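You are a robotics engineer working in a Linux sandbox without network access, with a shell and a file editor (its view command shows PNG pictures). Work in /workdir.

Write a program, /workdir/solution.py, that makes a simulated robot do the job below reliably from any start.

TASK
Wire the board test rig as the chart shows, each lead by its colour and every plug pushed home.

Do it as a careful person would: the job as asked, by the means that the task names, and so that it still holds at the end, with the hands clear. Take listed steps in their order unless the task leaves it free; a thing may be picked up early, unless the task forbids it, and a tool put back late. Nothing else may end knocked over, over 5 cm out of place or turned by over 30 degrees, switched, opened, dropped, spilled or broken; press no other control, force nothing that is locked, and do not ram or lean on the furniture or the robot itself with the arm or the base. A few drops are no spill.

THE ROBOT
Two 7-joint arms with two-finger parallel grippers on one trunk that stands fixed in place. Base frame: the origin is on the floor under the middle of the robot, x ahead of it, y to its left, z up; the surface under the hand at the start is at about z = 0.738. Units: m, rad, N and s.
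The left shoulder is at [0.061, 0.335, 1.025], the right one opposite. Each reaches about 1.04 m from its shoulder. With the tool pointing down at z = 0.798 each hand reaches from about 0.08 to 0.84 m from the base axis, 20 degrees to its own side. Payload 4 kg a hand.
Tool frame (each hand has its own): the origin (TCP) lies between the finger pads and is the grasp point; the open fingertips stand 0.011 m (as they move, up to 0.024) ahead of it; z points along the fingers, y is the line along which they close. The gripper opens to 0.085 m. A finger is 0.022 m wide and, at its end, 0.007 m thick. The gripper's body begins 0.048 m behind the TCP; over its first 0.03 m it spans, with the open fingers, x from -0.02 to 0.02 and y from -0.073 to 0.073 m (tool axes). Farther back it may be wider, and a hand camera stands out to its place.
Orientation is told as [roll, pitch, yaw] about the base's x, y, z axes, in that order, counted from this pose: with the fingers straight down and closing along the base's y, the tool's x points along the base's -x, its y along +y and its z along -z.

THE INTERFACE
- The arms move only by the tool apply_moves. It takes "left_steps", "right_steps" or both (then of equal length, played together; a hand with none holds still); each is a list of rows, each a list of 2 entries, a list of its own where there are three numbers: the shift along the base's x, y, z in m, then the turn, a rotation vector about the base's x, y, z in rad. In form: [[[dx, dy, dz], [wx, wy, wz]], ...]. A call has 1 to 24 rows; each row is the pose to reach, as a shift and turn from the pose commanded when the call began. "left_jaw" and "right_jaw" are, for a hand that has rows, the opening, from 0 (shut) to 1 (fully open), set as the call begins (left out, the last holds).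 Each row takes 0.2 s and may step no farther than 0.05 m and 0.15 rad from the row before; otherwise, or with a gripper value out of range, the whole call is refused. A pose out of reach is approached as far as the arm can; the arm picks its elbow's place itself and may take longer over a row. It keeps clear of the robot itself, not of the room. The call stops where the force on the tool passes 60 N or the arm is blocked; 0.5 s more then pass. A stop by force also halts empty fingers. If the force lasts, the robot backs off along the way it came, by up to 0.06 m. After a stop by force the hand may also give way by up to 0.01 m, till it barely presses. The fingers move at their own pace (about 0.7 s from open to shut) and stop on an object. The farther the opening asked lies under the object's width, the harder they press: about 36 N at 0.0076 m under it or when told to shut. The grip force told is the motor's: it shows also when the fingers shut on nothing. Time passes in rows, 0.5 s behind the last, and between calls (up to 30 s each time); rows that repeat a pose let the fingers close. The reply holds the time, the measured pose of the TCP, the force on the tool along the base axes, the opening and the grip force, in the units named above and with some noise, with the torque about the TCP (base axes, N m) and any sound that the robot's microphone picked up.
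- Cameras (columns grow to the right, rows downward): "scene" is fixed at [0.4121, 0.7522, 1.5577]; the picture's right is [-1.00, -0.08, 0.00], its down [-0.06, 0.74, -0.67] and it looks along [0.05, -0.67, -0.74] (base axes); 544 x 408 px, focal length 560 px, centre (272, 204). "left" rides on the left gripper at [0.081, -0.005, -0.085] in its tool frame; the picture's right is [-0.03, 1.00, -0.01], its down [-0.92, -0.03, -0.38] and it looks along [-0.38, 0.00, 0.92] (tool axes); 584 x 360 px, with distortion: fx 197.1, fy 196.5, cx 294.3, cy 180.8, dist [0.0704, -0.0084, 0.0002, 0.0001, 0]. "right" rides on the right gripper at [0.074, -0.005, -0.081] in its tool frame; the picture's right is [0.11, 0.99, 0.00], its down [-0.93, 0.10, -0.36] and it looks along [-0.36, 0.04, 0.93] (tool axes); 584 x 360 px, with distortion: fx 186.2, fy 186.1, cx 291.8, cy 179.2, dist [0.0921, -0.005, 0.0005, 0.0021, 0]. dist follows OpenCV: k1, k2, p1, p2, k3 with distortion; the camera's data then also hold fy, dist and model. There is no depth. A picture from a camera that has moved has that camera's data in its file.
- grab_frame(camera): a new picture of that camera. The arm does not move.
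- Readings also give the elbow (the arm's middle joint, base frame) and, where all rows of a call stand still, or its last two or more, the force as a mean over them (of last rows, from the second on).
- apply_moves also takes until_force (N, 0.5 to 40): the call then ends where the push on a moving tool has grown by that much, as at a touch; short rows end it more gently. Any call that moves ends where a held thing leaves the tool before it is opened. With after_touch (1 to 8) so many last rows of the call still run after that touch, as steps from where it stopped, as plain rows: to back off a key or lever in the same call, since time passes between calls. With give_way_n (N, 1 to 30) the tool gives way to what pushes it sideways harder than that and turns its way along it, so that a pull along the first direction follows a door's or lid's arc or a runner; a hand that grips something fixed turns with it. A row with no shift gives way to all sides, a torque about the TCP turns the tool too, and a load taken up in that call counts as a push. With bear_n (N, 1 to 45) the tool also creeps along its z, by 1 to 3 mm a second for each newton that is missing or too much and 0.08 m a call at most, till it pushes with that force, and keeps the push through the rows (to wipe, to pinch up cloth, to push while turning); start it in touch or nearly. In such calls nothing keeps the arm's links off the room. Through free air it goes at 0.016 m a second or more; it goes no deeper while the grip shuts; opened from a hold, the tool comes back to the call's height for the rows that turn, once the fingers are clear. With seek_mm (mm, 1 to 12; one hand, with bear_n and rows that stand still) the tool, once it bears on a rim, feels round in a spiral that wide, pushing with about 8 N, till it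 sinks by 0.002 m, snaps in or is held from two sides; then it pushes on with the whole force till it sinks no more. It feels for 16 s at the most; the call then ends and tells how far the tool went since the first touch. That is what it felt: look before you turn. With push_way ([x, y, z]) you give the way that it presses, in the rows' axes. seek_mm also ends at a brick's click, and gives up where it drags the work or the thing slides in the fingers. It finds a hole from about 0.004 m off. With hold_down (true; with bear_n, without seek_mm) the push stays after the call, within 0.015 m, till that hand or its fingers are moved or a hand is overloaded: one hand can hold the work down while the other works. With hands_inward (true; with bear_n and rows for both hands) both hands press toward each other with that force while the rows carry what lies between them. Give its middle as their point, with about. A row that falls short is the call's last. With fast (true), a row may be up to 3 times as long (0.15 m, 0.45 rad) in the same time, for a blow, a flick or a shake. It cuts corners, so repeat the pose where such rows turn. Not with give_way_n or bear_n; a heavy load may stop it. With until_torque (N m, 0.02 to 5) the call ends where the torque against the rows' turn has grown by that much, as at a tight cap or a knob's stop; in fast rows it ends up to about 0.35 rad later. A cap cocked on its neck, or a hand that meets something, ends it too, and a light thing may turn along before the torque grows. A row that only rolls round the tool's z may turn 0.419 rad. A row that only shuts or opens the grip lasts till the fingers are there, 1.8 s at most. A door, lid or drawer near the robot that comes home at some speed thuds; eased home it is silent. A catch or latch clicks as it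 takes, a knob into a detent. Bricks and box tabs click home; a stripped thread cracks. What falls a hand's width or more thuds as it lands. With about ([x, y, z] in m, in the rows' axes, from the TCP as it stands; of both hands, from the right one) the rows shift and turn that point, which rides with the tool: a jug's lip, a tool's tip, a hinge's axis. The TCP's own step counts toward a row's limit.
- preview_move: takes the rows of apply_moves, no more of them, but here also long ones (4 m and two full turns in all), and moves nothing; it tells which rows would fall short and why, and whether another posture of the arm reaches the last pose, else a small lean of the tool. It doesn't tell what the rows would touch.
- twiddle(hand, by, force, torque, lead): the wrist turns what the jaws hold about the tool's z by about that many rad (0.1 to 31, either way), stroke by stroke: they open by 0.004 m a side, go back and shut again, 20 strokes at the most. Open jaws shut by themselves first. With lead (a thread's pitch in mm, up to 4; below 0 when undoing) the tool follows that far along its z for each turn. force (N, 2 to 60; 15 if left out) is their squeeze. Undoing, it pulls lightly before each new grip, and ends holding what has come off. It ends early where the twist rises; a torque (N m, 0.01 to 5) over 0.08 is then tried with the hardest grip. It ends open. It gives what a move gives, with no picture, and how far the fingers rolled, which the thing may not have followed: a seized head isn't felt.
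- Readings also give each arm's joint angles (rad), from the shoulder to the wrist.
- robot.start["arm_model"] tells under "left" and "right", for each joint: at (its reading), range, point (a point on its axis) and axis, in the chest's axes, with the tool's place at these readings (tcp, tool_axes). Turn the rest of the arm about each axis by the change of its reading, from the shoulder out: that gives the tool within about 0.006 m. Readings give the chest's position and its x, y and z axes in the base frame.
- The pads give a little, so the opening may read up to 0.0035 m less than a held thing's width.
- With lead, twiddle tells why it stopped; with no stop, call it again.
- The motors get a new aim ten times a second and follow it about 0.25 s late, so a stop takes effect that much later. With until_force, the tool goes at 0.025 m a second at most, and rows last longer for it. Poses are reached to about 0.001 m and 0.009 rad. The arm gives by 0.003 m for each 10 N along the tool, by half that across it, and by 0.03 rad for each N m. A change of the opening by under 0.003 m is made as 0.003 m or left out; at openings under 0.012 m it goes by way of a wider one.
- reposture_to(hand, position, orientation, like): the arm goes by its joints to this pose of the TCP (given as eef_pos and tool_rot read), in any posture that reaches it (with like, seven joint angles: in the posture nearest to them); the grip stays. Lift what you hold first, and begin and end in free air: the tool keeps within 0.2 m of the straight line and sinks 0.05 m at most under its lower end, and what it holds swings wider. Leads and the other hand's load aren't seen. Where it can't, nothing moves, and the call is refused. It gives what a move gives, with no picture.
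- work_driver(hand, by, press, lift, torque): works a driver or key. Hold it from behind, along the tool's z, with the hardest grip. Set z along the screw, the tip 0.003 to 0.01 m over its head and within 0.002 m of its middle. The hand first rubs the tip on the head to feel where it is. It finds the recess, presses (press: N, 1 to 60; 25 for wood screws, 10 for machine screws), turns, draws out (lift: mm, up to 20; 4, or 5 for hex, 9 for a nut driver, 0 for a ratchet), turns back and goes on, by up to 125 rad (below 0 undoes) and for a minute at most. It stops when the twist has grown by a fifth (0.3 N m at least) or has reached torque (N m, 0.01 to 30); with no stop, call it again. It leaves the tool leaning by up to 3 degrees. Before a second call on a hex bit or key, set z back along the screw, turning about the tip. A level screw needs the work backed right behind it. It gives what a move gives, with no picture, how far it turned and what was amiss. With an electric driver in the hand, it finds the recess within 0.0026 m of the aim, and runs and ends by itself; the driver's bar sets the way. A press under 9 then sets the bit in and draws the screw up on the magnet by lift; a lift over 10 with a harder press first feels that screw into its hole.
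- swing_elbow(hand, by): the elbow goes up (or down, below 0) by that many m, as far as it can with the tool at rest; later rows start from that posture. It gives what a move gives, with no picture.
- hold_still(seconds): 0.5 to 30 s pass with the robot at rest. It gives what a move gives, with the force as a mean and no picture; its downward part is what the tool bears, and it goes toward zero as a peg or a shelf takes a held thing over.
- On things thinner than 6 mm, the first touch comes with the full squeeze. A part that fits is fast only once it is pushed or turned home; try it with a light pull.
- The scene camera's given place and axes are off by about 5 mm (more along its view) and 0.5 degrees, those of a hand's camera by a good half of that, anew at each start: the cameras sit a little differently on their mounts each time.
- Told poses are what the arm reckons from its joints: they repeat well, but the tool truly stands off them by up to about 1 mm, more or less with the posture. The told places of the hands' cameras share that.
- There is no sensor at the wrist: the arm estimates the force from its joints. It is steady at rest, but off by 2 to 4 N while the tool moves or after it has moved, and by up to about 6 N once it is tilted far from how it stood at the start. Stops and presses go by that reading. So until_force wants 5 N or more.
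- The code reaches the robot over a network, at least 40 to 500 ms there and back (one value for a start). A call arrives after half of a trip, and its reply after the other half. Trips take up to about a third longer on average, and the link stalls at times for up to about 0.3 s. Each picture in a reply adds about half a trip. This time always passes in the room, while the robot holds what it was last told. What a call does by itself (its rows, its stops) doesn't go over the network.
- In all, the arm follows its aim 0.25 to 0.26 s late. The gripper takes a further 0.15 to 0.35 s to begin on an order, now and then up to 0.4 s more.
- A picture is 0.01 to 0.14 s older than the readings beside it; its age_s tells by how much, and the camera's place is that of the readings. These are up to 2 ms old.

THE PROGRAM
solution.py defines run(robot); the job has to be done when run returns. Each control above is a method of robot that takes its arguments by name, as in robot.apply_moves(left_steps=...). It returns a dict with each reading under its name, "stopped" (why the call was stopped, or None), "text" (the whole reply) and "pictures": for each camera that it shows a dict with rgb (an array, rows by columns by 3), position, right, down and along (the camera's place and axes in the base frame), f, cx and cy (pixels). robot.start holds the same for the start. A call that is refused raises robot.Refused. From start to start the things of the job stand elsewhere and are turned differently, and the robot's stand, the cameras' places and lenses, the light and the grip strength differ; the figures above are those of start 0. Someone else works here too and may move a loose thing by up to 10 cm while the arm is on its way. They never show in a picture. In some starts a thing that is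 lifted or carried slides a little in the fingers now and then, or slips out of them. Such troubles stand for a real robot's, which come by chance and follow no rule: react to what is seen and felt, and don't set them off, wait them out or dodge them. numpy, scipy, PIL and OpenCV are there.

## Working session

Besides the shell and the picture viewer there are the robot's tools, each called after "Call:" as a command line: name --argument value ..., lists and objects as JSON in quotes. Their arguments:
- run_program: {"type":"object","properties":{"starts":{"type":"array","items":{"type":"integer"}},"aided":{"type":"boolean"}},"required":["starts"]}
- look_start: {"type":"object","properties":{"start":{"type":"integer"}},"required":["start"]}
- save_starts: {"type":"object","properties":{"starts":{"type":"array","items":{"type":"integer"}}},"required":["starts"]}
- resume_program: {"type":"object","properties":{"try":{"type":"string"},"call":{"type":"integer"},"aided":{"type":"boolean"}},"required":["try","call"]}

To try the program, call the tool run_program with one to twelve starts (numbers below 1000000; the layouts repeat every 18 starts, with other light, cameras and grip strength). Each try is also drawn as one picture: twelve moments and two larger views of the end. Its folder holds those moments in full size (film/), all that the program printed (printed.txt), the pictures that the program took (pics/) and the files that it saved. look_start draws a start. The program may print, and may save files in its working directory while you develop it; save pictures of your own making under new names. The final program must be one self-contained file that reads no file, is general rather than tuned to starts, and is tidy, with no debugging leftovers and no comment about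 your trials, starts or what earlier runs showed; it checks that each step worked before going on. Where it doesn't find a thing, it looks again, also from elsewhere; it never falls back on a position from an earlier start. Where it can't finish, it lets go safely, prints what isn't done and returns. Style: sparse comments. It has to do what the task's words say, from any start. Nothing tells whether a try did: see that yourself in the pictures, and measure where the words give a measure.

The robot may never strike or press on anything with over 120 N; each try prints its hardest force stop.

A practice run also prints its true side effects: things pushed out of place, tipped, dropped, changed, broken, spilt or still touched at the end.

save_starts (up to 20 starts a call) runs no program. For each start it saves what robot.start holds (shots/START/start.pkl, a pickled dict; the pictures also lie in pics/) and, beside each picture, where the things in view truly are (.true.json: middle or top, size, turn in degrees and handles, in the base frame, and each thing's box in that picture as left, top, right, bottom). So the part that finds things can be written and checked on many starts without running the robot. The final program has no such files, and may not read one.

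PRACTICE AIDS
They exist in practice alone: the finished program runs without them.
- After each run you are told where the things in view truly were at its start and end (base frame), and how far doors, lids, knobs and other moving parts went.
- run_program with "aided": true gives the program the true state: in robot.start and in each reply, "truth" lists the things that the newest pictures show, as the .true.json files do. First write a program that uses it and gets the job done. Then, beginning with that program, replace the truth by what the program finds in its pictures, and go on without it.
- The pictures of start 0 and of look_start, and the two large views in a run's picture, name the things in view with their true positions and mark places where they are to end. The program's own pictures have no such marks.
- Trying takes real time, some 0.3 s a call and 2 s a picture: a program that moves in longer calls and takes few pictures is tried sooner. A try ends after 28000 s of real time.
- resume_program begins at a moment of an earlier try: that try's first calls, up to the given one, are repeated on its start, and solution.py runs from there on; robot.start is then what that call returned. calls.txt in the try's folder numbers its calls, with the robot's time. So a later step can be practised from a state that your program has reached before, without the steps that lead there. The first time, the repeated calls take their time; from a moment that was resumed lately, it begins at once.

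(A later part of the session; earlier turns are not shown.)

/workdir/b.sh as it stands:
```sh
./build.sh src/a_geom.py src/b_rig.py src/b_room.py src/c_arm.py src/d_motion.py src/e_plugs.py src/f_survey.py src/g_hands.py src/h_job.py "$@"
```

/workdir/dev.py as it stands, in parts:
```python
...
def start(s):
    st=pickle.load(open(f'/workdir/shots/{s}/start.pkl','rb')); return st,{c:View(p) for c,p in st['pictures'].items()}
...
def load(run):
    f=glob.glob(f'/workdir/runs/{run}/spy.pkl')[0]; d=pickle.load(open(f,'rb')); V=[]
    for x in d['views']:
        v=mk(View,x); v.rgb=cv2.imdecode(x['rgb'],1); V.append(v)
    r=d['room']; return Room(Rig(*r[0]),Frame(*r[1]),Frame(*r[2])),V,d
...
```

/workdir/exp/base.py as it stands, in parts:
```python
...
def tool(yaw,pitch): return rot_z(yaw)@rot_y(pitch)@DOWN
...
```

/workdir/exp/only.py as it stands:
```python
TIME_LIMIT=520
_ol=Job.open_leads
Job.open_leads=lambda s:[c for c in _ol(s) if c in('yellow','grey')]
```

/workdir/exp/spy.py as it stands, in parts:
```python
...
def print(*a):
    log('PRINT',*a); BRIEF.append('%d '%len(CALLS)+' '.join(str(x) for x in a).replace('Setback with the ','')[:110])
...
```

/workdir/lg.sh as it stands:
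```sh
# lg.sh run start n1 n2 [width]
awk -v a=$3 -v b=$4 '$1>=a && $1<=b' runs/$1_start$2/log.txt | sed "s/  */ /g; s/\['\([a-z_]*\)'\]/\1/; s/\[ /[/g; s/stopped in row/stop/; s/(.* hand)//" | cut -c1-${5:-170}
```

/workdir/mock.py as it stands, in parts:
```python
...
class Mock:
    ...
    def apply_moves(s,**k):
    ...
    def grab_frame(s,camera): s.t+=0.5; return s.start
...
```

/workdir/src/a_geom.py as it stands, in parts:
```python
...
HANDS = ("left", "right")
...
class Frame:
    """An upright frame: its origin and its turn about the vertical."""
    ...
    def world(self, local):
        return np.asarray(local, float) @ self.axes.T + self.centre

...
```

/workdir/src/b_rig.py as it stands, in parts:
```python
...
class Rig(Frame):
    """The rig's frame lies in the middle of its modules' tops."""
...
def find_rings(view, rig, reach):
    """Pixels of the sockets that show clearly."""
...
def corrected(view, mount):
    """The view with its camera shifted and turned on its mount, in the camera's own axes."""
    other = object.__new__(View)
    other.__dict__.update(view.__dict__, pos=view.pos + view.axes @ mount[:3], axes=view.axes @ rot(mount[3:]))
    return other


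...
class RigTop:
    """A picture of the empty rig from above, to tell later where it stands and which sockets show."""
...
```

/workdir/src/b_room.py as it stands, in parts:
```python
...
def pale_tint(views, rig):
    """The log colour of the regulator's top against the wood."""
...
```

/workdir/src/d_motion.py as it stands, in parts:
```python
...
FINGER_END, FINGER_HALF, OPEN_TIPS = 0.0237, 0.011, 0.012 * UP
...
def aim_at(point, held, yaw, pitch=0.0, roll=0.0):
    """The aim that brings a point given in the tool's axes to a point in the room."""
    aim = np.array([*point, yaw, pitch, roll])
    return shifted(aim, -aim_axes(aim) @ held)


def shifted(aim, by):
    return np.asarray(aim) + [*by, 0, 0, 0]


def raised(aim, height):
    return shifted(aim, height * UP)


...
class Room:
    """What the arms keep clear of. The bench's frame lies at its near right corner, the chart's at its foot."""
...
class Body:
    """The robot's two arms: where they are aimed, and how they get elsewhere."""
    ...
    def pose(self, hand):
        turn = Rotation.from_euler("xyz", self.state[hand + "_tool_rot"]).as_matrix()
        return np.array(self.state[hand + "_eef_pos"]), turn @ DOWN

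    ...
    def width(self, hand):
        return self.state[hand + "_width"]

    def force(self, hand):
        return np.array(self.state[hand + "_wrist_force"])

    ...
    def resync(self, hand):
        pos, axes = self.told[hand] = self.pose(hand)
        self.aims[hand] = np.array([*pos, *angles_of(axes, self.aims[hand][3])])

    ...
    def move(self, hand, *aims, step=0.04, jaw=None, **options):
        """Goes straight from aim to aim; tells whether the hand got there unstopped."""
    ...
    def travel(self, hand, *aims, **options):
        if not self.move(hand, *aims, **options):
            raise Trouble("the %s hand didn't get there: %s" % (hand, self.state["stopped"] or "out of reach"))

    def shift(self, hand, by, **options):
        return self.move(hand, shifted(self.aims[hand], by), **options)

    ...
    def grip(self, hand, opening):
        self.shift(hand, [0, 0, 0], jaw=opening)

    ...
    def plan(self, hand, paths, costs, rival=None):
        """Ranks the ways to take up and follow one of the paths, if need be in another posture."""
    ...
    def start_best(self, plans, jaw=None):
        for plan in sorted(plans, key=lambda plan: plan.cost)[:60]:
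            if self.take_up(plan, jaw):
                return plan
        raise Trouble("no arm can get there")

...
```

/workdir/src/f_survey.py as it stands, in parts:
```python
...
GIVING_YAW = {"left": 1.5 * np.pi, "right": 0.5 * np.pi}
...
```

```bash
cd /workdir; python3 ev.py '031*' | cut -c1-900; grep -n "pull'\]\|free_lead'\]" runs/031_start52/log.txt runs/031_start45/log.txt | sed "s/runs.031_//; s/.log.txt:[0-9]*//; s/  */ /g" | cut -c1-150; python3 ph.py '031*' all
```

```text
031_start45: 101:free_lead 169:redd/ Not done: the red lead isn't in REGULATOR + and AMMETER IN.@clear_hands 169:blak/ Not done: the black lead isn't in BAT - and REGULATOR -.@clear_hands 169:gren/ Not done: the green lead isn't in TEST - and VOLTMETER -.@clear_hands 169:blue/ Not done: the blue lead isn't in TEST + and VOLTMETER +.@clear_hands 169:whie/ Not done: the white lead isn't in FLASHER USB and JIG USB.@clear_hands 

031_start52: 42:free_lead 64:yelw/badhold@hand_over 77:rig[-3.9  6.1] 0.5 142:free_lead 152:thud 161:grey/badhold@pull 168:rig[-7.2 14. ] 1.0 180:free_lead 183:rig[-44.8   2.3] 14.0 198:grey/noway@free_lead 201:TRACEBACK 

start52:42 100s ['pull'] left [0.4273 0.2797 0.7897] F [ 2.1 -2.7 -2.6] w 0.0097 stopped in row 1 (left hand): the force on the tool changed by as muc
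start52:43 102s ['free_lead'] left [0.4233 0.2857 0.775 ] F [-2.5 5.5 6.7] w 0.0097 
start52:48 113s ['free_lead'] right [0.5952 0.2116 0.7894] F [4.9 1.8 2.9] w 0.0839 
start52:49 115s ['free_lead'] right [0.5951 0.2117 0.79 ] F [ 6.9 3.9 -7.2] w 0.0839 
start52:142 370s ['pull'] left [0.5847 0.3502 0.8233] F [-0.9 -3.5 -1. ] w 0.0101 stopped in row 9 (left hand): the force on the tool changed by as mu
start52:148 385s ['free_lead'] right [0.5911 0.2144 0.7888] F [3.7 0.6 2.1] w 0.0839 
start52:149 387s ['free_lead'] right [0.5877 0.2147 0.7895] F [ 1.7 -0.9 -10.9] w 0.0839 
start52:150 403s ['pull'] left [0.4961 0.4196 1.0362] F [ 1.5 -1.9 -5.3] w 0.0101 stopped in row 11 (left hand): the force on the tool changed by as m
start52:151 405s ['free_lead'] right [0.5859 0.2159 0.7979] F [ 3.9 0.8 -7.4] w 0.0839 
start52:152 410s ['pull'] left [0.4748 0.3775 1.1238] F [-0.6 0.5 -0.9] w 0.0 heard: thud stopped in row 3 (left hand): the held thing left the tool; 
start52:180 479s ['pull'] left [0.3154 0.4201 0.9967] F [ 1.7 0.6 -1.8] w 0.0101 stopped in row 4 (left hand): the force on the tool changed by as muc
start52:181 484s ['free_lead'] left [0.484 0.2856 0.7905] F [-13.2 8.1 41.1] w 0.0101 
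start52:185 494s ['free_lead'] right [0.5106 0.2185 0.8135] F [-1.5 -3.6 0. ] w 0.085 stopped in row 1 (right hand): the force on the tool changed by 
start52:188 500s ['free_lead'] right [0.5103 0.2182 0.7895] F [1.9 0. 0.9] w 0.0842 
start52:194 512s ['free_lead'] left [0.4844 0.285 0.7905] F [-15.1 9. 45. ] w 0.0101 
start52:195 514s ['free_lead'] left [0.4843 0.291 0.7909] F [-1.9 10.6 0.7] w 0.0207 
start45:101 260s ['pull'] left [0.6848 0.1444 0.8274] F [-1.7 -4.6 -3.1] w 0.0096 stopped in row 11 (left hand): the force on the tool changed by as m
start45:107 275s ['free_lead'] right [0.6484 0.0206 0.7793] F [ 0. -2.8 1. ] w 0.084 
start45:108 277s ['free_lead'] right [0.6475 0.0222 0.7809] F [ 4. 4.1 -22.1] w 0.084 
start45:110 301s ['free_lead'] right [0.6464 0.0188 0.787 ] F [-3.9 -1.7 -5.7] w 0.084 
45/56 AMMETER OUT 
    59 p0.00: S28(-1.4 0.6 -0.6 F-1,0,1 w10 SNAP)
45/82 BAT + 
    85 p0.00: S28(-0.5 0.3 -1.4 F1,1,1 w10 SNAP)
45/126 DC OUT 
    129 p0.00: S28(-2.5 0.2 0.8 F0,1,-0 w10 SNAP)
45/152 DC IN 
    155 p0.00: S28(-3.2 0.5 -0.5 F2,-1,1 w10 SNAP)
52/98 AMMETER OUT 
    101 p0.00: S28(-0.1 0.2 -1.1 F0,0,3 w10 SNAP)
52/123 BAT + 
    126 p0.00: S28(-0.7 -0.2 -2.4 F0,-1,1 w10 SNAP)
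6 of 6 at first go
```

```bash
cd /workdir && cat mv.py; python3 - <<'E'
import pickle
d=pickle.load(open('runs/031_start52/spy.pkl','rb'))
print([(v['n'],v['camera'][0],v['tag']) for v in d['views'] if v['n']>36])
E
bash lg.sh 031 52 168 201 200
```

```text
# mv.py run cols scale start:n[,n..] ... : pictures taken at or just before call n
from dev import *
ims=[]
for a in sys.argv[4:]:
    s,ns=a.split(':'); room,V,d=load(sys.argv[1]+'_start'+s)
    for n in ns.split(','):
        if n[0]=='s': v=min([v for v in V if v.camera=='scene'],key=lambda v:abs(v.n-int(n[1:])))
        else: v=[v for v in V if v.n<=int(n) and v.camera!='scene'][-1]
        im=pic(v,float(sys.argv[3])); cv2.putText(im,s,(3,28),0,0.5,(0,255,255)); ims.append(im)
grid(ims,int(sys.argv[2]))
[(38, 'l', 'take'), (45, 'r', 'free_lead'), (56, 's', 'after_free_lead'), (60, 'r', 'hov_at'), (64, 's', 'after_begin_lead'), (70, 's', 'after_lay_aside'), (77, 'l', 'check_rig'), (79, 'l', 'look_around'), (81, 'r', 'look_around'), (83, 'l', 'take'), (93, 'r', 'hov_at'), (100, 'r', 'insert'), (107, 's', 'after_begin_lead'), (109, 'r', 'finish_lead'), (111, 'r', 'take'), (119, 'l', 'hov_at'), (125, 'l', 'insert'), (132, 's', 'after_finish_lead'), (134, 'l', 'look_around'), (136, 'r', 'look_around'), (138, 'l', 'take'), (145, 'r', 'free_lead'), (160, 's', 'after_free_lead'), (161, 's', 'after_begin_lead'), (168, 'l', 'check_rig'), (170, 'l', 'look_around'), (173, 'r', 'look_around'), (175, 'l', 'take'), (183, 'r', 'free_lead'), (197, 's', 'after_free_lead'), (198, 's', 'after_begin_lead')]
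168 435s rig [-7.2 14. ] 1.0 MOVED {'DC OUT': 0.93, 'DC IN': 0.93, 'REGULATOR +': 0.87, 'REGULATOR -': 0.0, 'AMMETER IN': 0.0, 'AMMETER OUT': 0.0, 'FLASHER USB': 0.93, 'JIG USB': 0.73, 'BAT -': 0.39, 
168 435s begin_lead
168 435s look_around
173 449s take 
175 457s pick left grey/barrel10 [0.5006 0.2834 0.7518] hd-175 s0.92 0.024 
178 463s pick left [0.4849 0.282 0.771 ] F [-0.5 0.7 -0.8] w 0.0101 
178 463s pull free [0.4851 0.2821 0.8012 0.0823 0. 0. ] [0.4941 0.3126 0.8197 -0.5436 0.7 0. ] [0.3109 0.4233 1.0001 -0.5436 0.7 0. ] [0.5309 0.3744 1.1862 -1.5708 0. 0. ]
180 479s pull left [0.3154 0.4201 0.9967] F [1.7 0.6 -1.8] w 0.0101 stop 4 : the force on the tool changed by as much as was asked; the commanded pose now lies on the row's line, as far along as th
180 479s free_lead [0.4851 0.2821 0.7712 0.0823 0. 0. ]
181 484s free_lead left [0.484 0.2856 0.7905] F [-13.2 8.1 41.1] w 0.0101 
183 490s rig [-44.8 2.3] 14.0 MOVED 
185 494s free_lead right [0.5106 0.2185 0.8135] F [-1.5 -3.6 0. ] w 0.085 stop 1 : the force on the tool changed by as much as was asked; the commanded pose now lies on the row's line, as far along as
188 500s free_lead right [0.5103 0.2182 0.7895] F [1.9 0. 0.9] w 0.0842 
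194 512s free_lead left [0.4844 0.285 0.7905] F [-15.1 9. 45. ] w 0.0101 
195 514s free_lead left [0.4843 0.291 0.7909] F [-1.9 10.6 0.7] w 0.0207 
198 516s PRINT Setback with the grey lead: the left arm finds no clear way on.
198 516s clear_hands
201 520s Traceback (most recent call last):
```

```bash
cd /workdir && python3 mv.py 031 3 0.9 52:s56,60,s160,170,175,s197
```

```text
(no output)
```

View /workdir/tmp/a.png

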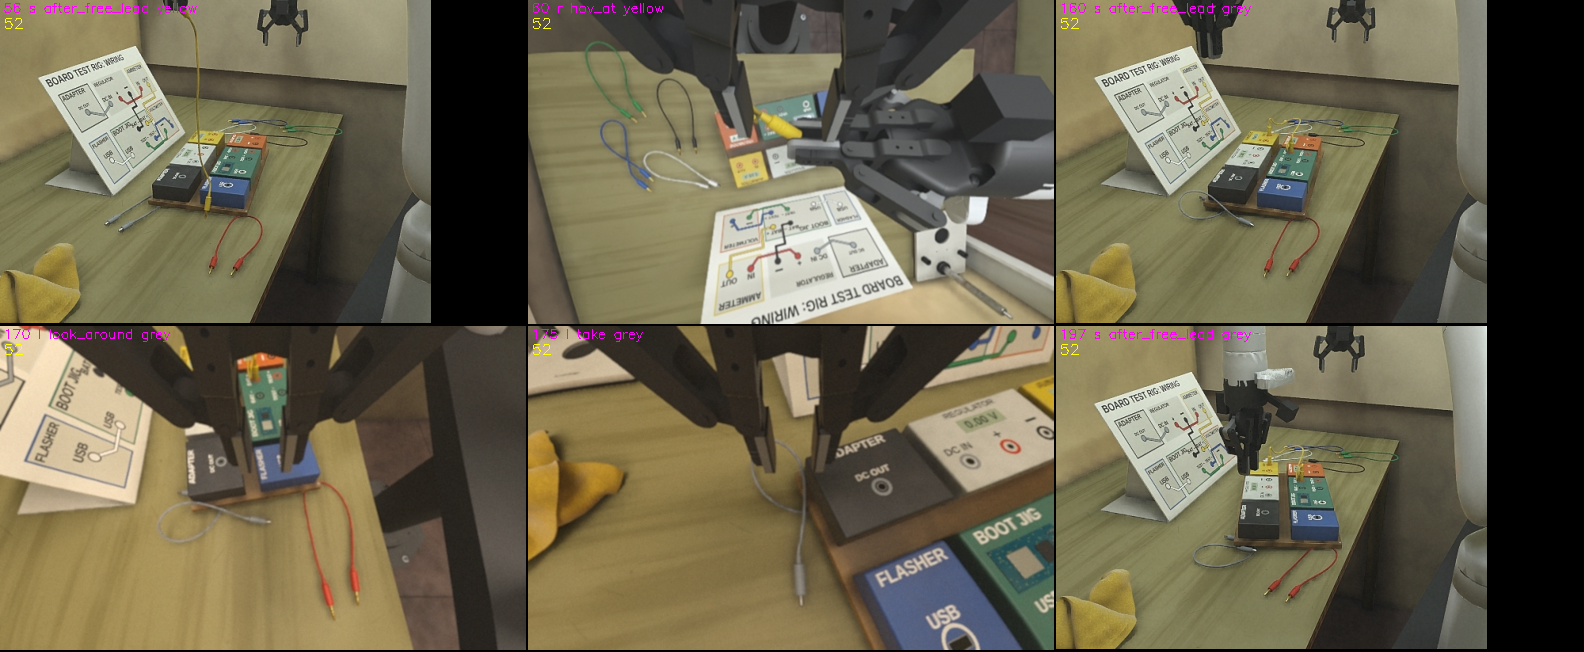

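```bash
cd /workdir && python3 - <<'E'
import pickle,glob,numpy as np
for f in sorted(glob.glob('runs/0[23]*/spy.pkl')):
    d=pickle.load(open(f,'rb')); V=[v for v in d['views'] if v['tag']!='survey' and v.get('rig')]
    if V:
        e=np.array(d['room'][0])-V[0]['rig']
        if np.hypot(*e[:2])>0.004: print(f[5:-8],(e[:2]*1000).round(0),np.degrees(e[3]).round(1),end='; ')
E
grep -il "side effect" runs/*/*.txt | head -3; ls runs/023_start9
```

```text
027_start43 [-4.  0.] 1.0; 027_start44 [-17.   7.] 5.0; 027_start47 [-8. -1.] 2.0; 027_start50 [-12. -10.] -0.5; 027_start52 [-21.  -3.] 7.0; 027_start53 [-13.  -1.] 4.0; 031_start52 [-56.  22.] 15.5; calls.txt
film
film.png
log.txt
pics
printed.txt
solution.py
spy.pkl
```

```bash
cd /workdir
cat > solution.py <<'E'
import numpy as np
def run(robot):
    def P(t,r): print(t,round(r['clock'],1),*[(np.round(np.array(r[h+'_eef_pos'])*1000,1).tolist(),r[h+'_wrist_force']) for h in('left','right')],r['left_width'],(r['stopped'] or '')[30:60]); return np.array(r['left_eef_pos'])
    Z=[0,0,0]
    p=P('0',robot.start)
    corner=np.array([0.60,0.245,0.75]); way=np.array([-0.1,0.25,0.963])
    goal=corner+0.30*way+[0,0,0.02]
    P('swing',robot.apply_moves(left_steps=[[((goal-p)*(i+1)/8).tolist(),Z] for i in range(8)]))
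    P('brace',robot.apply_moves(right_steps=[[[0.0004*(i+1),0.0004*(i+1),0.0045*(i+1)],Z] for i in range(6)]))
    for n in (12,15,18,21):
        p=P('bear%d'%n,robot.apply_moves(left_steps=[[Z,Z]]*20,bear_n=n,push_way=way.tolist()))
        robot.grab_frame(camera='scene')
        if np.linalg.norm(p-corner)>0.43: break
E
```

```text
(no output)
```

Call:
resume_program --try "031_start52" --call 150

```text
start 52: the program ran to its end; ended at 428 s after 10 calls; force stops 0; side effects: test rig is still touched; rig grey lead a is still touched; test rig does not stay where it was left; rig yellow lead b does not stay where it was left; rig yellow lead a does not stay where it was left; picture: runs/032_start52/film.png
truly, at the start (base frame, m): grey test lead middle [0.62, 0.265, 0.749]; grey barrel plug middle [0.596, 0.37, 0.751], turned 5.0 degrees; grey barrel plug middle [0.635, 0.37, 0.751], turned -178.0 degrees; red test lead middle [0.374, 0.283, 0.749]; red banana plug middle [0.337, 0.386, 0.751], turned 11.0 degrees; red banana plug middle [0.377, 0.394, 0.751], turned -169.0 degrees; yellow test lead middle [0.461, 0.17, 0.748]; yellow banana plug middle [0.393, 0.257, 0.751], turned 25.0 degrees; yellow banana plug middle [0.429, 0.276, 0.751], turned -147.0 degrees; black test lead middle [0.548, -0.229, 0.749]; black banana plug middle [0.645, -0.177, 0.751], turned -76.0 degrees; black banana plug middle [0.654, -0.216, 0.751], turned 105.0 degrees; blue test lead middle [0.673, -0.344, 0.75]; blue banana plug middle [0.77, -0.285, 0.751], turned 140.0 degrees; blue banana plug middle [0.74, -0.281, 0.751], turned 133.0 degrees; green test lead middle [0.495, -0.375, 0.749]
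truly, at the end (base frame, m): grey test lead middle [0.58, 0.291, 0.896]; grey barrel plug middle [0.565, 0.324, 1.086], turned 65.0 degrees; grey barrel plug middle [0.642, 0.265, 0.774], turned 112.0 degrees; red test lead middle [0.391, 0.254, 0.749]; red banana plug middle [0.345, 0.347, 0.751], turned 10.0 degrees; red banana plug middle [0.382, 0.367, 0.751], turned -158.0 degrees; yellow test lead middle [0.609, -0.041, 0.833]; yellow banana plug middle [0.675, -0.048, 0.802], turned -8.0 degrees; yellow banana plug middle [0.564, 0.014, 0.81], turned -5.0 degrees; black test lead middle [0.544, -0.228, 0.749]; black banana plug middle [0.645, -0.177, 0.751], turned -75.0 degrees; black banana plug middle [0.646, -0.216, 0.751], turned 108.0 degrees; blue test lead middle [0.673, -0.344, 0.75]; blue banana plug middle [0.77, -0.285, 0.751], turned 140.0 degrees; blue banana plug middle [0.74, -0.281, 0.751], turned 133.0 degrees; green test lead middle [0.495, -0.375, 0.749]
0 402.6 ([496.0, 419.5, 1036.2], [1.5, -1.9, -5.3]) ([586.4, 216.2, 796.4], [-4.1, -0.4, -6.1]) 0.0101  the force on the tool changed
swing 405.0 ([569.5, 320.0, 1061.9], [0.4, 3.0, -0.9]) ([586.5, 216.2, 796.1], [0.3, -0.4, -0.5]) 0.0101 
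brace 407.0 ([569.6, 320.5, 1061.7], [0.0, 3.3, -0.8]) ([587.1, 215.7, 797.8], [6.9, -0.5, -8.4]) 0.0101 
bear12 411.8 ([567.6, 326.7, 1082.5], [0.1, -0.2, -12.3]) ([583.0, 216.7, 800.2], [0.5, 1.5, -10.1]) 0.0101 
bear15 417.0 ([566.7, 327.7, 1085.3], [-0.2, -0.7, -15.0]) ([584.6, 216.6, 802.5], [0.7, 0.8, -10.5]) 0.0101 
bear18 422.1 ([566.2, 330.6, 1096.8], [1.5, -0.6, -17.5]) ([586.8, 215.6, 811.8], [-1.2, -5.6, -7.6]) 0.0101 
bear21 427.4 ([565.1, 333.7, 1110.1], [0.4, -1.0, -19.2]) ([589.9, 213.6, 822.0], [-1.0, -8.7, -5.8]) 0.0101
```

```bash
cd /workdir && python3 - <<'E'
import cv2,glob,numpy as np
f=sorted(glob.glob('runs/032_start52/pics/*scene.png'))
ims=[cv2.resize(cv2.imread(x)[180:290,150:330],None,fx=4,fy=4,interpolation=cv2.INTER_CUBIC) for x in (f[0],f[-1])]
cv2.imwrite('tmp/a.png',np.hstack(ims))
E
```

```text
(no output)
```

View /workdir/tmp/a.png

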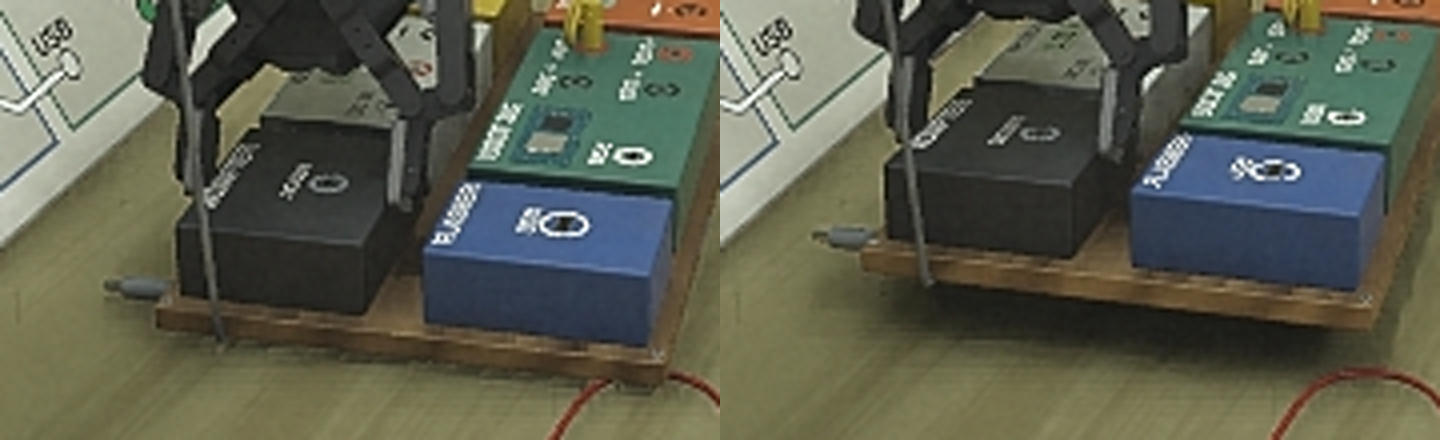

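```bash
cd /workdir && cat >> solution.py <<'E'
    P('brace',robot.apply_moves(right_steps=[[[0.0004*(i+1),0.0004*(i+1),0.0045*(i+1)],Z] for i in range(6)]))
    robot.grab_frame(camera='scene')
    P('slack',robot.apply_moves(left_steps=[[[0,0.02*(i+1),-0.035*(i+1)],Z] for i in range(3)]))
    robot.grab_frame(camera='scene')
    P('out',robot.apply_moves(left_steps=[[[0,0.03*(i+1),0.01*(i+1)],Z] for i in range(5)],until_force=14))
    robot.grab_frame(camera='scene')
E
```

```text
(no output)
```

Call:
resume_program --try "031_start52" --call 150

```text
start 52: the program ran to its end; ended at 438 s after 16 calls; force stops 0; side effects: test rig is still touched; rig grey lead a is still touched; picture: runs/033_start52/film.png
truly, at the start (base frame, m): grey test lead middle [0.62, 0.265, 0.749]; grey barrel plug middle [0.596, 0.37, 0.751], turned 5.0 degrees; grey barrel plug middle [0.635, 0.37, 0.751], turned -178.0 degrees; red test lead middle [0.374, 0.283, 0.749]; red banana plug middle [0.337, 0.386, 0.751], turned 11.0 degrees; red banana plug middle [0.377, 0.394, 0.751], turned -169.0 degrees; yellow test lead middle [0.461, 0.17, 0.748]; yellow banana plug middle [0.393, 0.257, 0.751], turned 25.0 degrees; yellow banana plug middle [0.429, 0.276, 0.751], turned -147.0 degrees; black test lead middle [0.548, -0.229, 0.749]; black banana plug middle [0.645, -0.177, 0.751], turned -76.0 degrees; black banana plug middle [0.654, -0.216, 0.751], turned 105.0 degrees; blue test lead middle [0.673, -0.344, 0.75]; blue banana plug middle [0.77, -0.285, 0.751], turned 140.0 degrees; blue banana plug middle [0.74, -0.281, 0.751], turned 133.0 degrees; green test lead middle [0.495, -0.375, 0.749]
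truly, at the end (base frame, m): grey test lead middle [0.576, 0.35, 0.848]; grey barrel plug middle [0.565, 0.461, 1.001], turned 64.0 degrees; grey barrel plug middle [0.636, 0.27, 0.751], turned 113.0 degrees; red test lead middle [0.39, 0.253, 0.749]; red banana plug middle [0.345, 0.347, 0.751], turned 10.0 degrees; red banana plug middle [0.381, 0.367, 0.751], turned 19.0 degrees; yellow test lead middle [0.605, -0.033, 0.83]; yellow banana plug middle [0.672, -0.041, 0.801], turned -7.0 degrees; yellow banana plug middle [0.561, 0.02, 0.801], turned -4.0 degrees; black test lead middle [0.544, -0.228, 0.749]; black banana plug middle [0.646, -0.216, 0.751], turned 108.0 degrees; blue test lead middle [0.673, -0.344, 0.75]; blue banana plug middle [0.77, -0.285, 0.751], turned 140.0 degrees; blue banana plug middle [0.74, -0.281, 0.751], turned 133.0 degrees; green test lead middle [0.495, -0.375, 0.749]; green banana plug middle [0.571, -0.305, 0.751], turned 136.0 degrees
0 402.6 ([496.0, 419.5, 1036.2], [1.5, -1.9, -5.3]) ([586.4, 216.2, 796.4], [-4.1, -0.4, -6.1]) 0.0101  the force on the tool changed
swing 405.0 ([569.5, 320.0, 1061.9], [0.7, 3.0, -0.8]) ([586.5, 216.1, 796.0], [-4.3, -2.7, -1.9]) 0.0101 
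brace 407.0 ([569.7, 320.5, 1061.7], [0.3, 3.3, -0.6]) ([586.6, 215.2, 798.1], [0.9, -2.3, -11.0]) 0.0101 
bear12 411.8 ([567.3, 327.3, 1082.0], [-0.1, 0.8, -13.8]) ([583.5, 216.5, 800.1], [3.5, -0.2, -5.5]) 0.0101 
bear15 417.0 ([566.7, 327.6, 1085.1], [-0.6, 1.0, -16.1]) ([584.5, 216.7, 802.2], [1.1, 1.1, -10.6]) 0.0101 
bear18 422.2 ([566.0, 330.8, 1095.6], [-0.2, -0.9, -18.1]) ([586.4, 215.5, 811.0], [-0.5, -5.2, -9.0]) 0.0101 
bear21 427.4 ([564.4, 334.6, 1109.9], [1.5, -2.2, -19.2]) ([589.7, 213.5, 822.0], [-1.3, -10.0, -5.0]) 0.0101 
brace 430.4 ([565.4, 335.0, 1105.1], [0.3, 0.4, -14.7]) ([586.8, 217.0, 819.2], [-5.8, -2.4, -6.9]) 0.0101  the arm was blocked; the comm
slack 432.2 ([564.2, 395.7, 1007.6], [0.2, 1.4, 0.6]) ([584.3, 219.3, 802.2], [2.0, 7.6, -13.8]) 0.0101 
out 437.4 ([564.7, 471.8, 1025.0], [0.3, -1.1, -5.0]) ([584.9, 217.5, 804.8], [-5.0, -3.8, -5.9]) 0.0097 the force on the tool changed
```

```bash
cd /workdir && cat > solution.py <<'E'
import numpy as np
def run(robot):
    def P(t,r): print(t,round(r['clock'],1),*[(np.round(np.array(r[h+'_eef_pos'])*1000).tolist(),r[h+'_wrist_force']) for h in('left','right')],(r['stopped'] or '')[15:50]); return np.array(r['left_eef_pos'])
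    Z=[0,0,0]
    p=np.array(robot.start['left_eef_pos'])
    corner=np.array([0.60,0.245,0.75]); way=np.array([-0.1,0.25,0.963])
    goal=corner+0.30*way+[0,0,0.02]
    robot.apply_moves(left_steps=[[((goal-p)*(i+1)/8).tolist(),Z] for i in range(8)])
    P('brace',robot.apply_moves(right_steps=[[[0,0,0.004*(i+1)],Z] for i in range(6)]))
    P('bear',robot.apply_moves(left_steps=[[Z,Z]]*24,bear_n=20,push_way=way.tolist()))
    r=robot.apply_moves(left_steps=[[Z,Z]]*12,bear_n=20,push_way=way.tolist()); P('bear',r)
    d=r['right_eef_pos'][2]+0.02-(0.7964+0.024)
    P('brace',robot.apply_moves(right_steps=[[[0,0,d/6*(i+1)],Z] for i in range(6)]))
    P('slack',robot.apply_moves(left_steps=[[[0,0.03*(i+1),-0.033*(i+1)],Z] for i in range(5)]))
    robot.grab_frame(camera='scene')
    P('out',robot.apply_moves(left_steps=[[[0,0.02*(i+1),0.03*(i+1)],Z] for i in range(5)],until_force=14))
    robot.grab_frame(camera='scene')
E
```

```text
(no output)
```

Call:
resume_program --try "031_start52" --call 150

```text
start 52: the program ran to its end; ended at 425 s after 9 calls; force stops 0; side effects: test rig is still touched; rig grey lead a is still touched; picture: runs/034_start52/film.png
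truly, at the start (base frame, m): grey test lead middle [0.62, 0.265, 0.749]; grey barrel plug middle [0.596, 0.37, 0.751], turned 5.0 degrees; grey barrel plug middle [0.635, 0.37, 0.751], turned -178.0 degrees; red test lead middle [0.374, 0.283, 0.749]; red banana plug middle [0.337, 0.386, 0.751], turned 11.0 degrees; red banana plug middle [0.377, 0.394, 0.751], turned -169.0 degrees; yellow test lead middle [0.461, 0.17, 0.748]; yellow banana plug middle [0.393, 0.257, 0.751], turned 25.0 degrees; yellow banana plug middle [0.429, 0.276, 0.751], turned -147.0 degrees; black test lead middle [0.548, -0.229, 0.749]; black banana plug middle [0.645, -0.177, 0.751], turned -76.0 degrees; black banana plug middle [0.654, -0.216, 0.751], turned 105.0 degrees; blue test lead middle [0.673, -0.344, 0.75]; blue banana plug middle [0.77, -0.285, 0.751], turned 140.0 degrees; blue banana plug middle [0.74, -0.281, 0.751], turned 133.0 degrees; green test lead middle [0.495, -0.375, 0.749]
truly, at the end (base frame, m): grey test lead middle [0.573, 0.363, 0.834]; grey barrel plug middle [0.564, 0.497, 0.968], turned 63.0 degrees; grey barrel plug middle [0.629, 0.267, 0.751], turned 114.0 degrees; red test lead middle [0.392, 0.254, 0.749]; red banana plug middle [0.345, 0.347, 0.751], turned 11.0 degrees; red banana plug middle [0.382, 0.367, 0.751], turned 21.0 degrees; yellow test lead middle [0.604, -0.035, 0.829]; yellow banana plug middle [0.672, -0.042, 0.801], turned -6.0 degrees; yellow banana plug middle [0.559, 0.016, 0.801], turned -3.0 degrees; black test lead middle [0.544, -0.228, 0.749]; black banana plug middle [0.646, -0.216, 0.751], turned 108.0 degrees; blue test lead middle [0.673, -0.344, 0.75]; blue banana plug middle [0.77, -0.285, 0.751], turned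 140.0 degrees; blue banana plug middle [0.74, -0.281, 0.751], turned 133.0 degrees; green test lead middle [0.495, -0.375, 0.749]; green banana plug middle [0.571, -0.305, 0.751], turned 136.0 degrees
brace 407.0 ([570.0, 321.0, 1062.0], [0.4, 3.0, -0.6]) ([586.0, 215.0, 798.0], [3.6, 4.1, -12.5]) 
bear 412.6 ([566.0, 332.0, 1104.0], [-0.6, -2.8, -19.1]) ([587.0, 212.0, 816.0], [-0.5, -8.9, -7.1]) 
bear 415.7 ([565.0, 334.0, 1108.0], [1.6, -0.3, -18.2]) ([588.0, 212.0, 819.0], [-0.8, -8.8, -8.3]) 
brace 417.7 ([565.0, 334.0, 1110.0], [1.0, 1.9, -15.9]) ([584.0, 213.0, 821.0], [-0.6, -4.7, -10.4]) 
slack 420.2 ([564.0, 483.0, 950.0], [-0.9, 1.3, 0.2]) ([578.0, 216.0, 801.0], [1.9, 5.0, -13.1]) 
out 424.3 ([564.0, 508.0, 992.0], [0.7, -3.6, -4.7]) ([578.0, 215.0, 803.0], [-5.3, -5.0, -4.1]) 2 (left hand): the force on the too
```

```bash
cd /workdir && cat > solution.py <<'E'
import numpy as np
def run(robot):
    def P(t,r): print(t,round(r['clock'],1),*[(np.round(np.array(r[h+'_eef_pos'])*1000).tolist(),r[h+'_wrist_force']) for h in('left','right')],(r['stopped'] or '')[15:50]); return r
    Z=[0,0,0]
    p=np.array(robot.start['left_eef_pos'])
    corner=np.array([0.60,0.245,0.75]); way=np.array([-0.1,0.25,0.963])
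    goal=corner+0.30*way+[0,0,0.02]
    robot.apply_moves(left_steps=[[((goal-p)*(i+1)/8).tolist(),Z] for i in range(8)])
    robot.apply_moves(right_steps=[[Z,Z]],right_jaw=1)
    robot.apply_moves(right_steps=[[[0,0,-0.002*(i+1)],Z] for i in range(4)])
    r=P('grip',robot.apply_moves(right_steps=[[Z,Z]],right_jaw=0)); told=0.7884; z0=r['right_eef_pos'][2]
    for k in range(6):
        d=r['right_eef_pos'][2]+0.022-told; told+=d
        r=P('brace',robot.apply_moves(right_steps=[[[0,0,d/4*(i+1)],Z] for i in range(4)]))
        if r['right_eef_pos'][2]>z0+0.05 or r['stopped']: break
        r=P('bear',robot.apply_moves(left_steps=[[Z,Z]]*15,bear_n=20,push_way=way.tolist()))
    P('slack',robot.apply_moves(left_steps=[[[0,0.03*(i+1),-0.038*(i+1)],Z] for i in range(7)]))
    robot.grab_frame(camera='scene')
    P('out',robot.apply_moves(left_steps=[[[0,0.02*(i+1),0.02*(i+1)],Z] for i in range(5)],until_force=14))
    robot.grab_frame(camera='scene')
E
```

```text
(no output)
```

Call:
resume_program --try "031_start52" --call 150

```text
start 52: the program ran to its end; ended at 440 s after 17 calls; force stops 0; side effects: test rig is still touched; rig grey lead a is still touched; picture: runs/035_start52/film.png
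truly, at the start (base frame, m): grey test lead middle [0.62, 0.265, 0.749]; grey barrel plug middle [0.596, 0.37, 0.751], turned 5.0 degrees; grey barrel plug middle [0.635, 0.37, 0.751], turned -178.0 degrees; red test lead middle [0.374, 0.283, 0.749]; red banana plug middle [0.337, 0.386, 0.751], turned 11.0 degrees; red banana plug middle [0.377, 0.394, 0.751], turned -169.0 degrees; yellow test lead middle [0.461, 0.17, 0.748]; yellow banana plug middle [0.393, 0.257, 0.751], turned 25.0 degrees; yellow banana plug middle [0.429, 0.276, 0.751], turned -147.0 degrees; black test lead middle [0.548, -0.229, 0.749]; black banana plug middle [0.645, -0.177, 0.751], turned -76.0 degrees; black banana plug middle [0.654, -0.216, 0.751], turned 105.0 degrees; blue test lead middle [0.673, -0.344, 0.75]; blue banana plug middle [0.77, -0.285, 0.751], turned 140.0 degrees; blue banana plug middle [0.74, -0.281, 0.751], turned 133.0 degrees; green test lead middle [0.495, -0.375, 0.749]
truly, at the end (base frame, m): grey test lead middle [0.567, 0.39, 0.802]; grey barrel plug middle [0.562, 0.559, 0.889], turned 55.0 degrees; grey barrel plug middle [0.618, 0.271, 0.751], turned 115.0 degrees; red test lead middle [0.393, 0.253, 0.749]; red banana plug middle [0.345, 0.347, 0.751], turned 12.0 degrees; red banana plug middle [0.382, 0.366, 0.751], turned 20.0 degrees; yellow test lead middle [0.6, -0.033, 0.83]; yellow banana plug middle [0.667, -0.037, 0.801], turned -5.0 degrees; yellow banana plug middle [0.553, 0.019, 0.801], turned -2.0 degrees; black test lead middle [0.544, -0.228, 0.749]; black banana plug middle [0.646, -0.216, 0.751], turned 108.0 degrees; blue test lead middle [0.673, -0.344, 0.75]; blue banana plug middle [0.77, -0.285, 0.751], turned 140.0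 degrees; blue banana plug middle [0.74, -0.281, 0.751], turned 133.0 degrees; green test lead middle [0.495, -0.375, 0.749]; green banana plug middle [0.571, -0.305, 0.751], turned 136.0 degrees
grip 409.5 ([569.0, 320.0, 1062.0], [0.5, 2.6, -0.4]) ([587.0, 216.0, 789.0], [-3.1, -2.6, 0.4]) 
brace 411.3 ([570.0, 321.0, 1062.0], [-0.5, 2.5, 0.0]) ([585.0, 215.0, 790.0], [8.9, 4.2, -6.3]) 
bear 415.1 ([566.0, 330.0, 1095.0], [0.0, -0.6, -16.1]) ([585.0, 214.0, 801.0], [-4.4, -5.3, -10.7]) 
brace 416.7 ([566.0, 330.0, 1095.0], [-0.8, -0.5, -15.4]) ([583.0, 214.0, 802.0], [3.4, -3.4, -8.1]) 
bear 420.5 ([564.0, 335.0, 1112.0], [-0.3, -2.5, -16.2]) ([586.0, 214.0, 817.0], [-0.8, -7.4, -5.9]) 
brace 422.1 ([564.0, 335.0, 1113.0], [-0.7, -2.0, -14.4]) ([582.0, 214.0, 819.0], [2.8, -3.2, -5.7]) 
bear 425.8 ([563.0, 339.0, 1130.0], [-0.2, -1.3, -15.8]) ([586.0, 214.0, 832.0], [1.0, -5.1, -10.6]) 
brace 427.4 ([563.0, 339.0, 1131.0], [-0.7, -0.8, -13.6]) ([582.0, 215.0, 834.0], [-0.2, -3.5, -6.6]) 
bear 431.2 ([561.0, 343.0, 1145.0], [1.9, -2.7, -18.6]) ([584.0, 215.0, 846.0], [1.1, -2.6, -4.7]) 
brace 432.8 ([561.0, 343.0, 1147.0], [1.3, -2.6, -16.6]) ([583.0, 216.0, 849.0], [-2.1, -2.9, -5.3]) 
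slack 435.7 ([560.0, 553.0, 885.0], [-0.1, 0.7, 0.1]) ([569.0, 217.0, 800.0], [4.2, 11.1, -9.3]) 
out 439.1 ([562.0, 572.0, 911.0], [-1.2, -1.8, -3.5]) ([569.0, 217.0, 801.0], [0.1, -2.3, -4.2]) 2 (left hand): the force on the too
```

```bash
cd /workdir && python3 - <<'E'
import cv2,glob,numpy as np
f=sorted(glob.glob('runs/035_start52/pics/*scene.png'))
ims=[cv2.resize(cv2.imread(x)[190:290,150:330],None,fx=4,fy=4,interpolation=cv2.INTER_CUBIC) for x in (f[0],f[-1])]
cv2.imwrite('tmp/a.png',np.hstack(ims))
E
```

```text
(no output)
```

View /workdir/tmp/a.png

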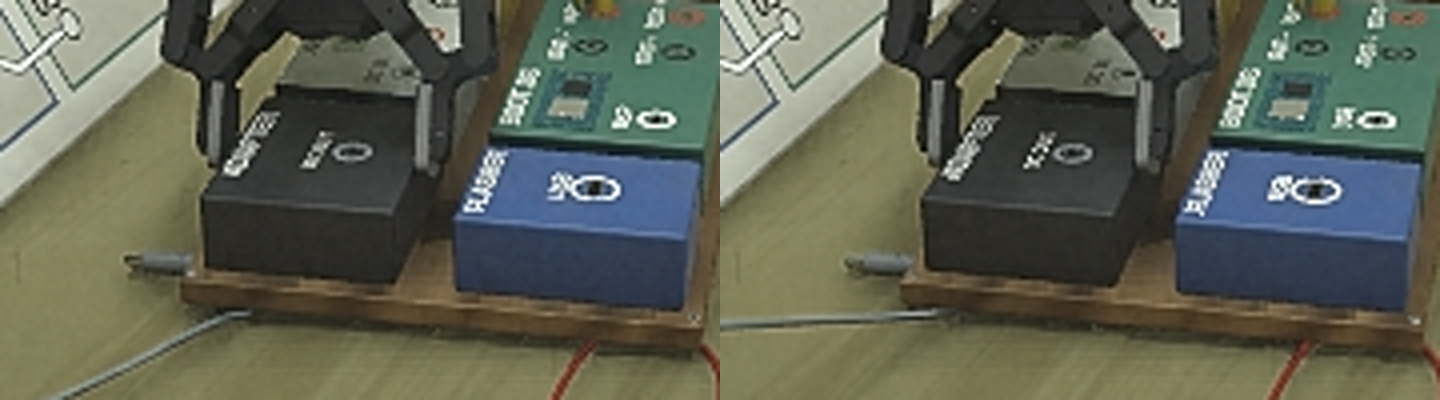

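```bash
cd /workdir && cat > exp/res.py <<'E'
# resume harness: rebuilds Body/Room from a spy.pkl
import pickle
def resumed(robot,run,n):
    d=pickle.load(open(f'/workdir/runs/{run}/spy.pkl','rb')); k=int(run.split('start')[1])
    st=pickle.load(open(f'/workdir/shots/{k%18}/start.pkl','rb')); b=Body(robot,st); b.state=robot.start; b.mounts=d['mounts']; V=[]
    for x in d['views']:
        v=object.__new__(View); v.__dict__.update(x); v.rgb=cv2.imdecode(x['rgb'],1); V.append(v)
    for h in HANDS:
        b.aims[h][3]=GIVING_YAW[h]; b.resync(h); v=[v for v in V if v.camera==h][-1]; b.eyes[h]=(v.pos-v.tool[0])@v.tool[1]
    rig=Rig(*[v for v in V if v.tag!='survey' and v.rig][0].rig)
    cl=[corrected(v,d['mounts'][v.camera]) for v in V if v.tag=='survey' and v.camera!='scene'][:-1]
    cl=[v for v in cl if len(find_rings(v,rig,0.004))>=4 and v.width<0.03]
    last=[v for v in V if v.n>=n][0]
    room=b.room=Room(Rig(*last.rig),Frame(*d['room'][1]),Frame(*d['room'][2])); room.filled=dict(last.filled); b.heard='snap'*len(room.filled)
    room.pale,room.rig_top=pale_tint(cl,rig),RigTop(cl,rig)
    return b
E
cat > exp/e7.py <<'E'
def run(robot):
    b=resumed(robot,'031_start52',170); rig=b.room.rig; hand='left'
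    def P(t): print(t,(b.pose(hand)[0]*1000).round(0),b.force(hand),b.width(hand),(b.state['stopped'] or '')[15:50])
    grips=[aim_at(rig.world([0.059,0.155,-0.02]),OPEN_TIPS,rig.yaw+np.pi+s*np.pi/2) for s in (1,-1)]
    aim=grips[b.start_best(b.plan(hand,[[raised(g,0.07),raised(g,0.025)] for g in grips],[0,0]),jaw=0.085).index]
    for play in (0,0.0015,-0.0015):
        a=shifted(aim,play*rig.axes[:,0]); b.travel(hand,raised(a,0.03),step=0.02)
        if b.move(hand,a,until_force=12) or b.aims[hand][2]<a[2]+0.007: break
    b.grip(hand,0); P('grip'); robot.grab_frame(camera='scene')
    for k in range(4):
        b.move(hand,raised(b.aims[hand],b.pose(hand)[0][2]+0.025-b.aims[hand][2]),step=0.005); P('up')
        if b.pose(hand)[0][2]>a[2]+0.012: break
    robot.grab_frame(camera='scene')
    b.shift(hand,-0.04*rig.axes[:,0],step=0.005); P('step'); robot.grab_frame(camera='scene')
E
bash b.sh exp/res.py exp/e7.py
```

```text
(no output)
```

Call:
resume_program --try "031_start52" --call 170

```text
start 52: the program ran to its end; ended at 455 s after 9 calls; force stops 0; side effects: test rig is still touched; picture: runs/036_start52/film.png
truly, at the start (base frame, m): grey test lead middle [0.62, 0.265, 0.749]; grey barrel plug middle [0.596, 0.37, 0.751], turned 5.0 degrees; grey barrel plug middle [0.635, 0.37, 0.751], turned -178.0 degrees; red test lead middle [0.374, 0.283, 0.749]; red banana plug middle [0.337, 0.386, 0.751], turned 11.0 degrees; red banana plug middle [0.377, 0.394, 0.751], turned -169.0 degrees; yellow test lead middle [0.461, 0.17, 0.748]; yellow banana plug middle [0.393, 0.257, 0.751], turned 25.0 degrees; yellow banana plug middle [0.429, 0.276, 0.751], turned -147.0 degrees; black test lead middle [0.548, -0.229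, 0.749]; black banana plug middle [0.645, -0.177, 0.751], turned -76.0 degrees; black banana plug middle [0.654, -0.216, 0.751], turned 105.0 degrees; blue test lead middle [0.673, -0.344, 0.75]; blue banana plug middle [0.77, -0.285, 0.751], turned 140.0 degrees; blue banana plug middle [0.74, -0.281, 0.751], turned 133.0 degrees; green test lead middle [0.495, -0.375, 0.749]
truly, at the end (base frame, m): grey test lead middle [0.58, 0.301, 0.777]; grey barrel plug middle [0.481, 0.296, 0.753], turned -94.0 degrees; grey barrel plug middle [0.634, 0.263, 0.753], turned 122.0 degrees; red test lead middle [0.39, 0.26, 0.749]; red banana plug middle [0.344, 0.35, 0.751], turned 9.0 degrees; red banana plug middle [0.377, 0.376, 0.751], turned -158.0 degrees; yellow test lead middle [0.599, -0.033, 0.834]; yellow banana plug middle [0.666, -0.031, 0.803], turned -1.0 degrees; yellow banana plug middle [0.549, 0.018, 0.811], turned 1.0 degrees; black test lead middle [0.544, -0.228, 0.749]; black banana plug middle [0.646, -0.216, 0.751], turned 108.0 degrees; blue test lead middle [0.673, -0.344, 0.75]; blue banana plug middle [0.77, -0.285, 0.751], turned 140.0 degrees; blue banana plug middle [0.74, -0.281, 0.751], turned 133.0 degrees; green test lead middle [0.495, -0.375, 0.749]; green banana plug middle [0.571, -0.305, 0.751], turned 136.0 degrees
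grip [572. 252. 789.] [1.9 4.8 1.3] 0.0842 
up [569. 250. 803.] [ -1.2  -0.5 -24.8] 0.0839 
step [537. 246. 814.] [  5.9  12.3 -21. ] 0.0839
```

```bash
cd /workdir && python3 - <<'E'
import cv2,glob,numpy as np
f=sorted(glob.glob('runs/036_start52/pics/*scene.png'))
ims=[cv2.resize(cv2.imread(x)[190:310,130:330],None,fx=3,fy=3,interpolation=cv2.INTER_CUBIC) for x in (f[0],f[-1])]
cv2.imwrite('tmp/a.png',np.hstack(ims))
E
```

```text
(no output)
```

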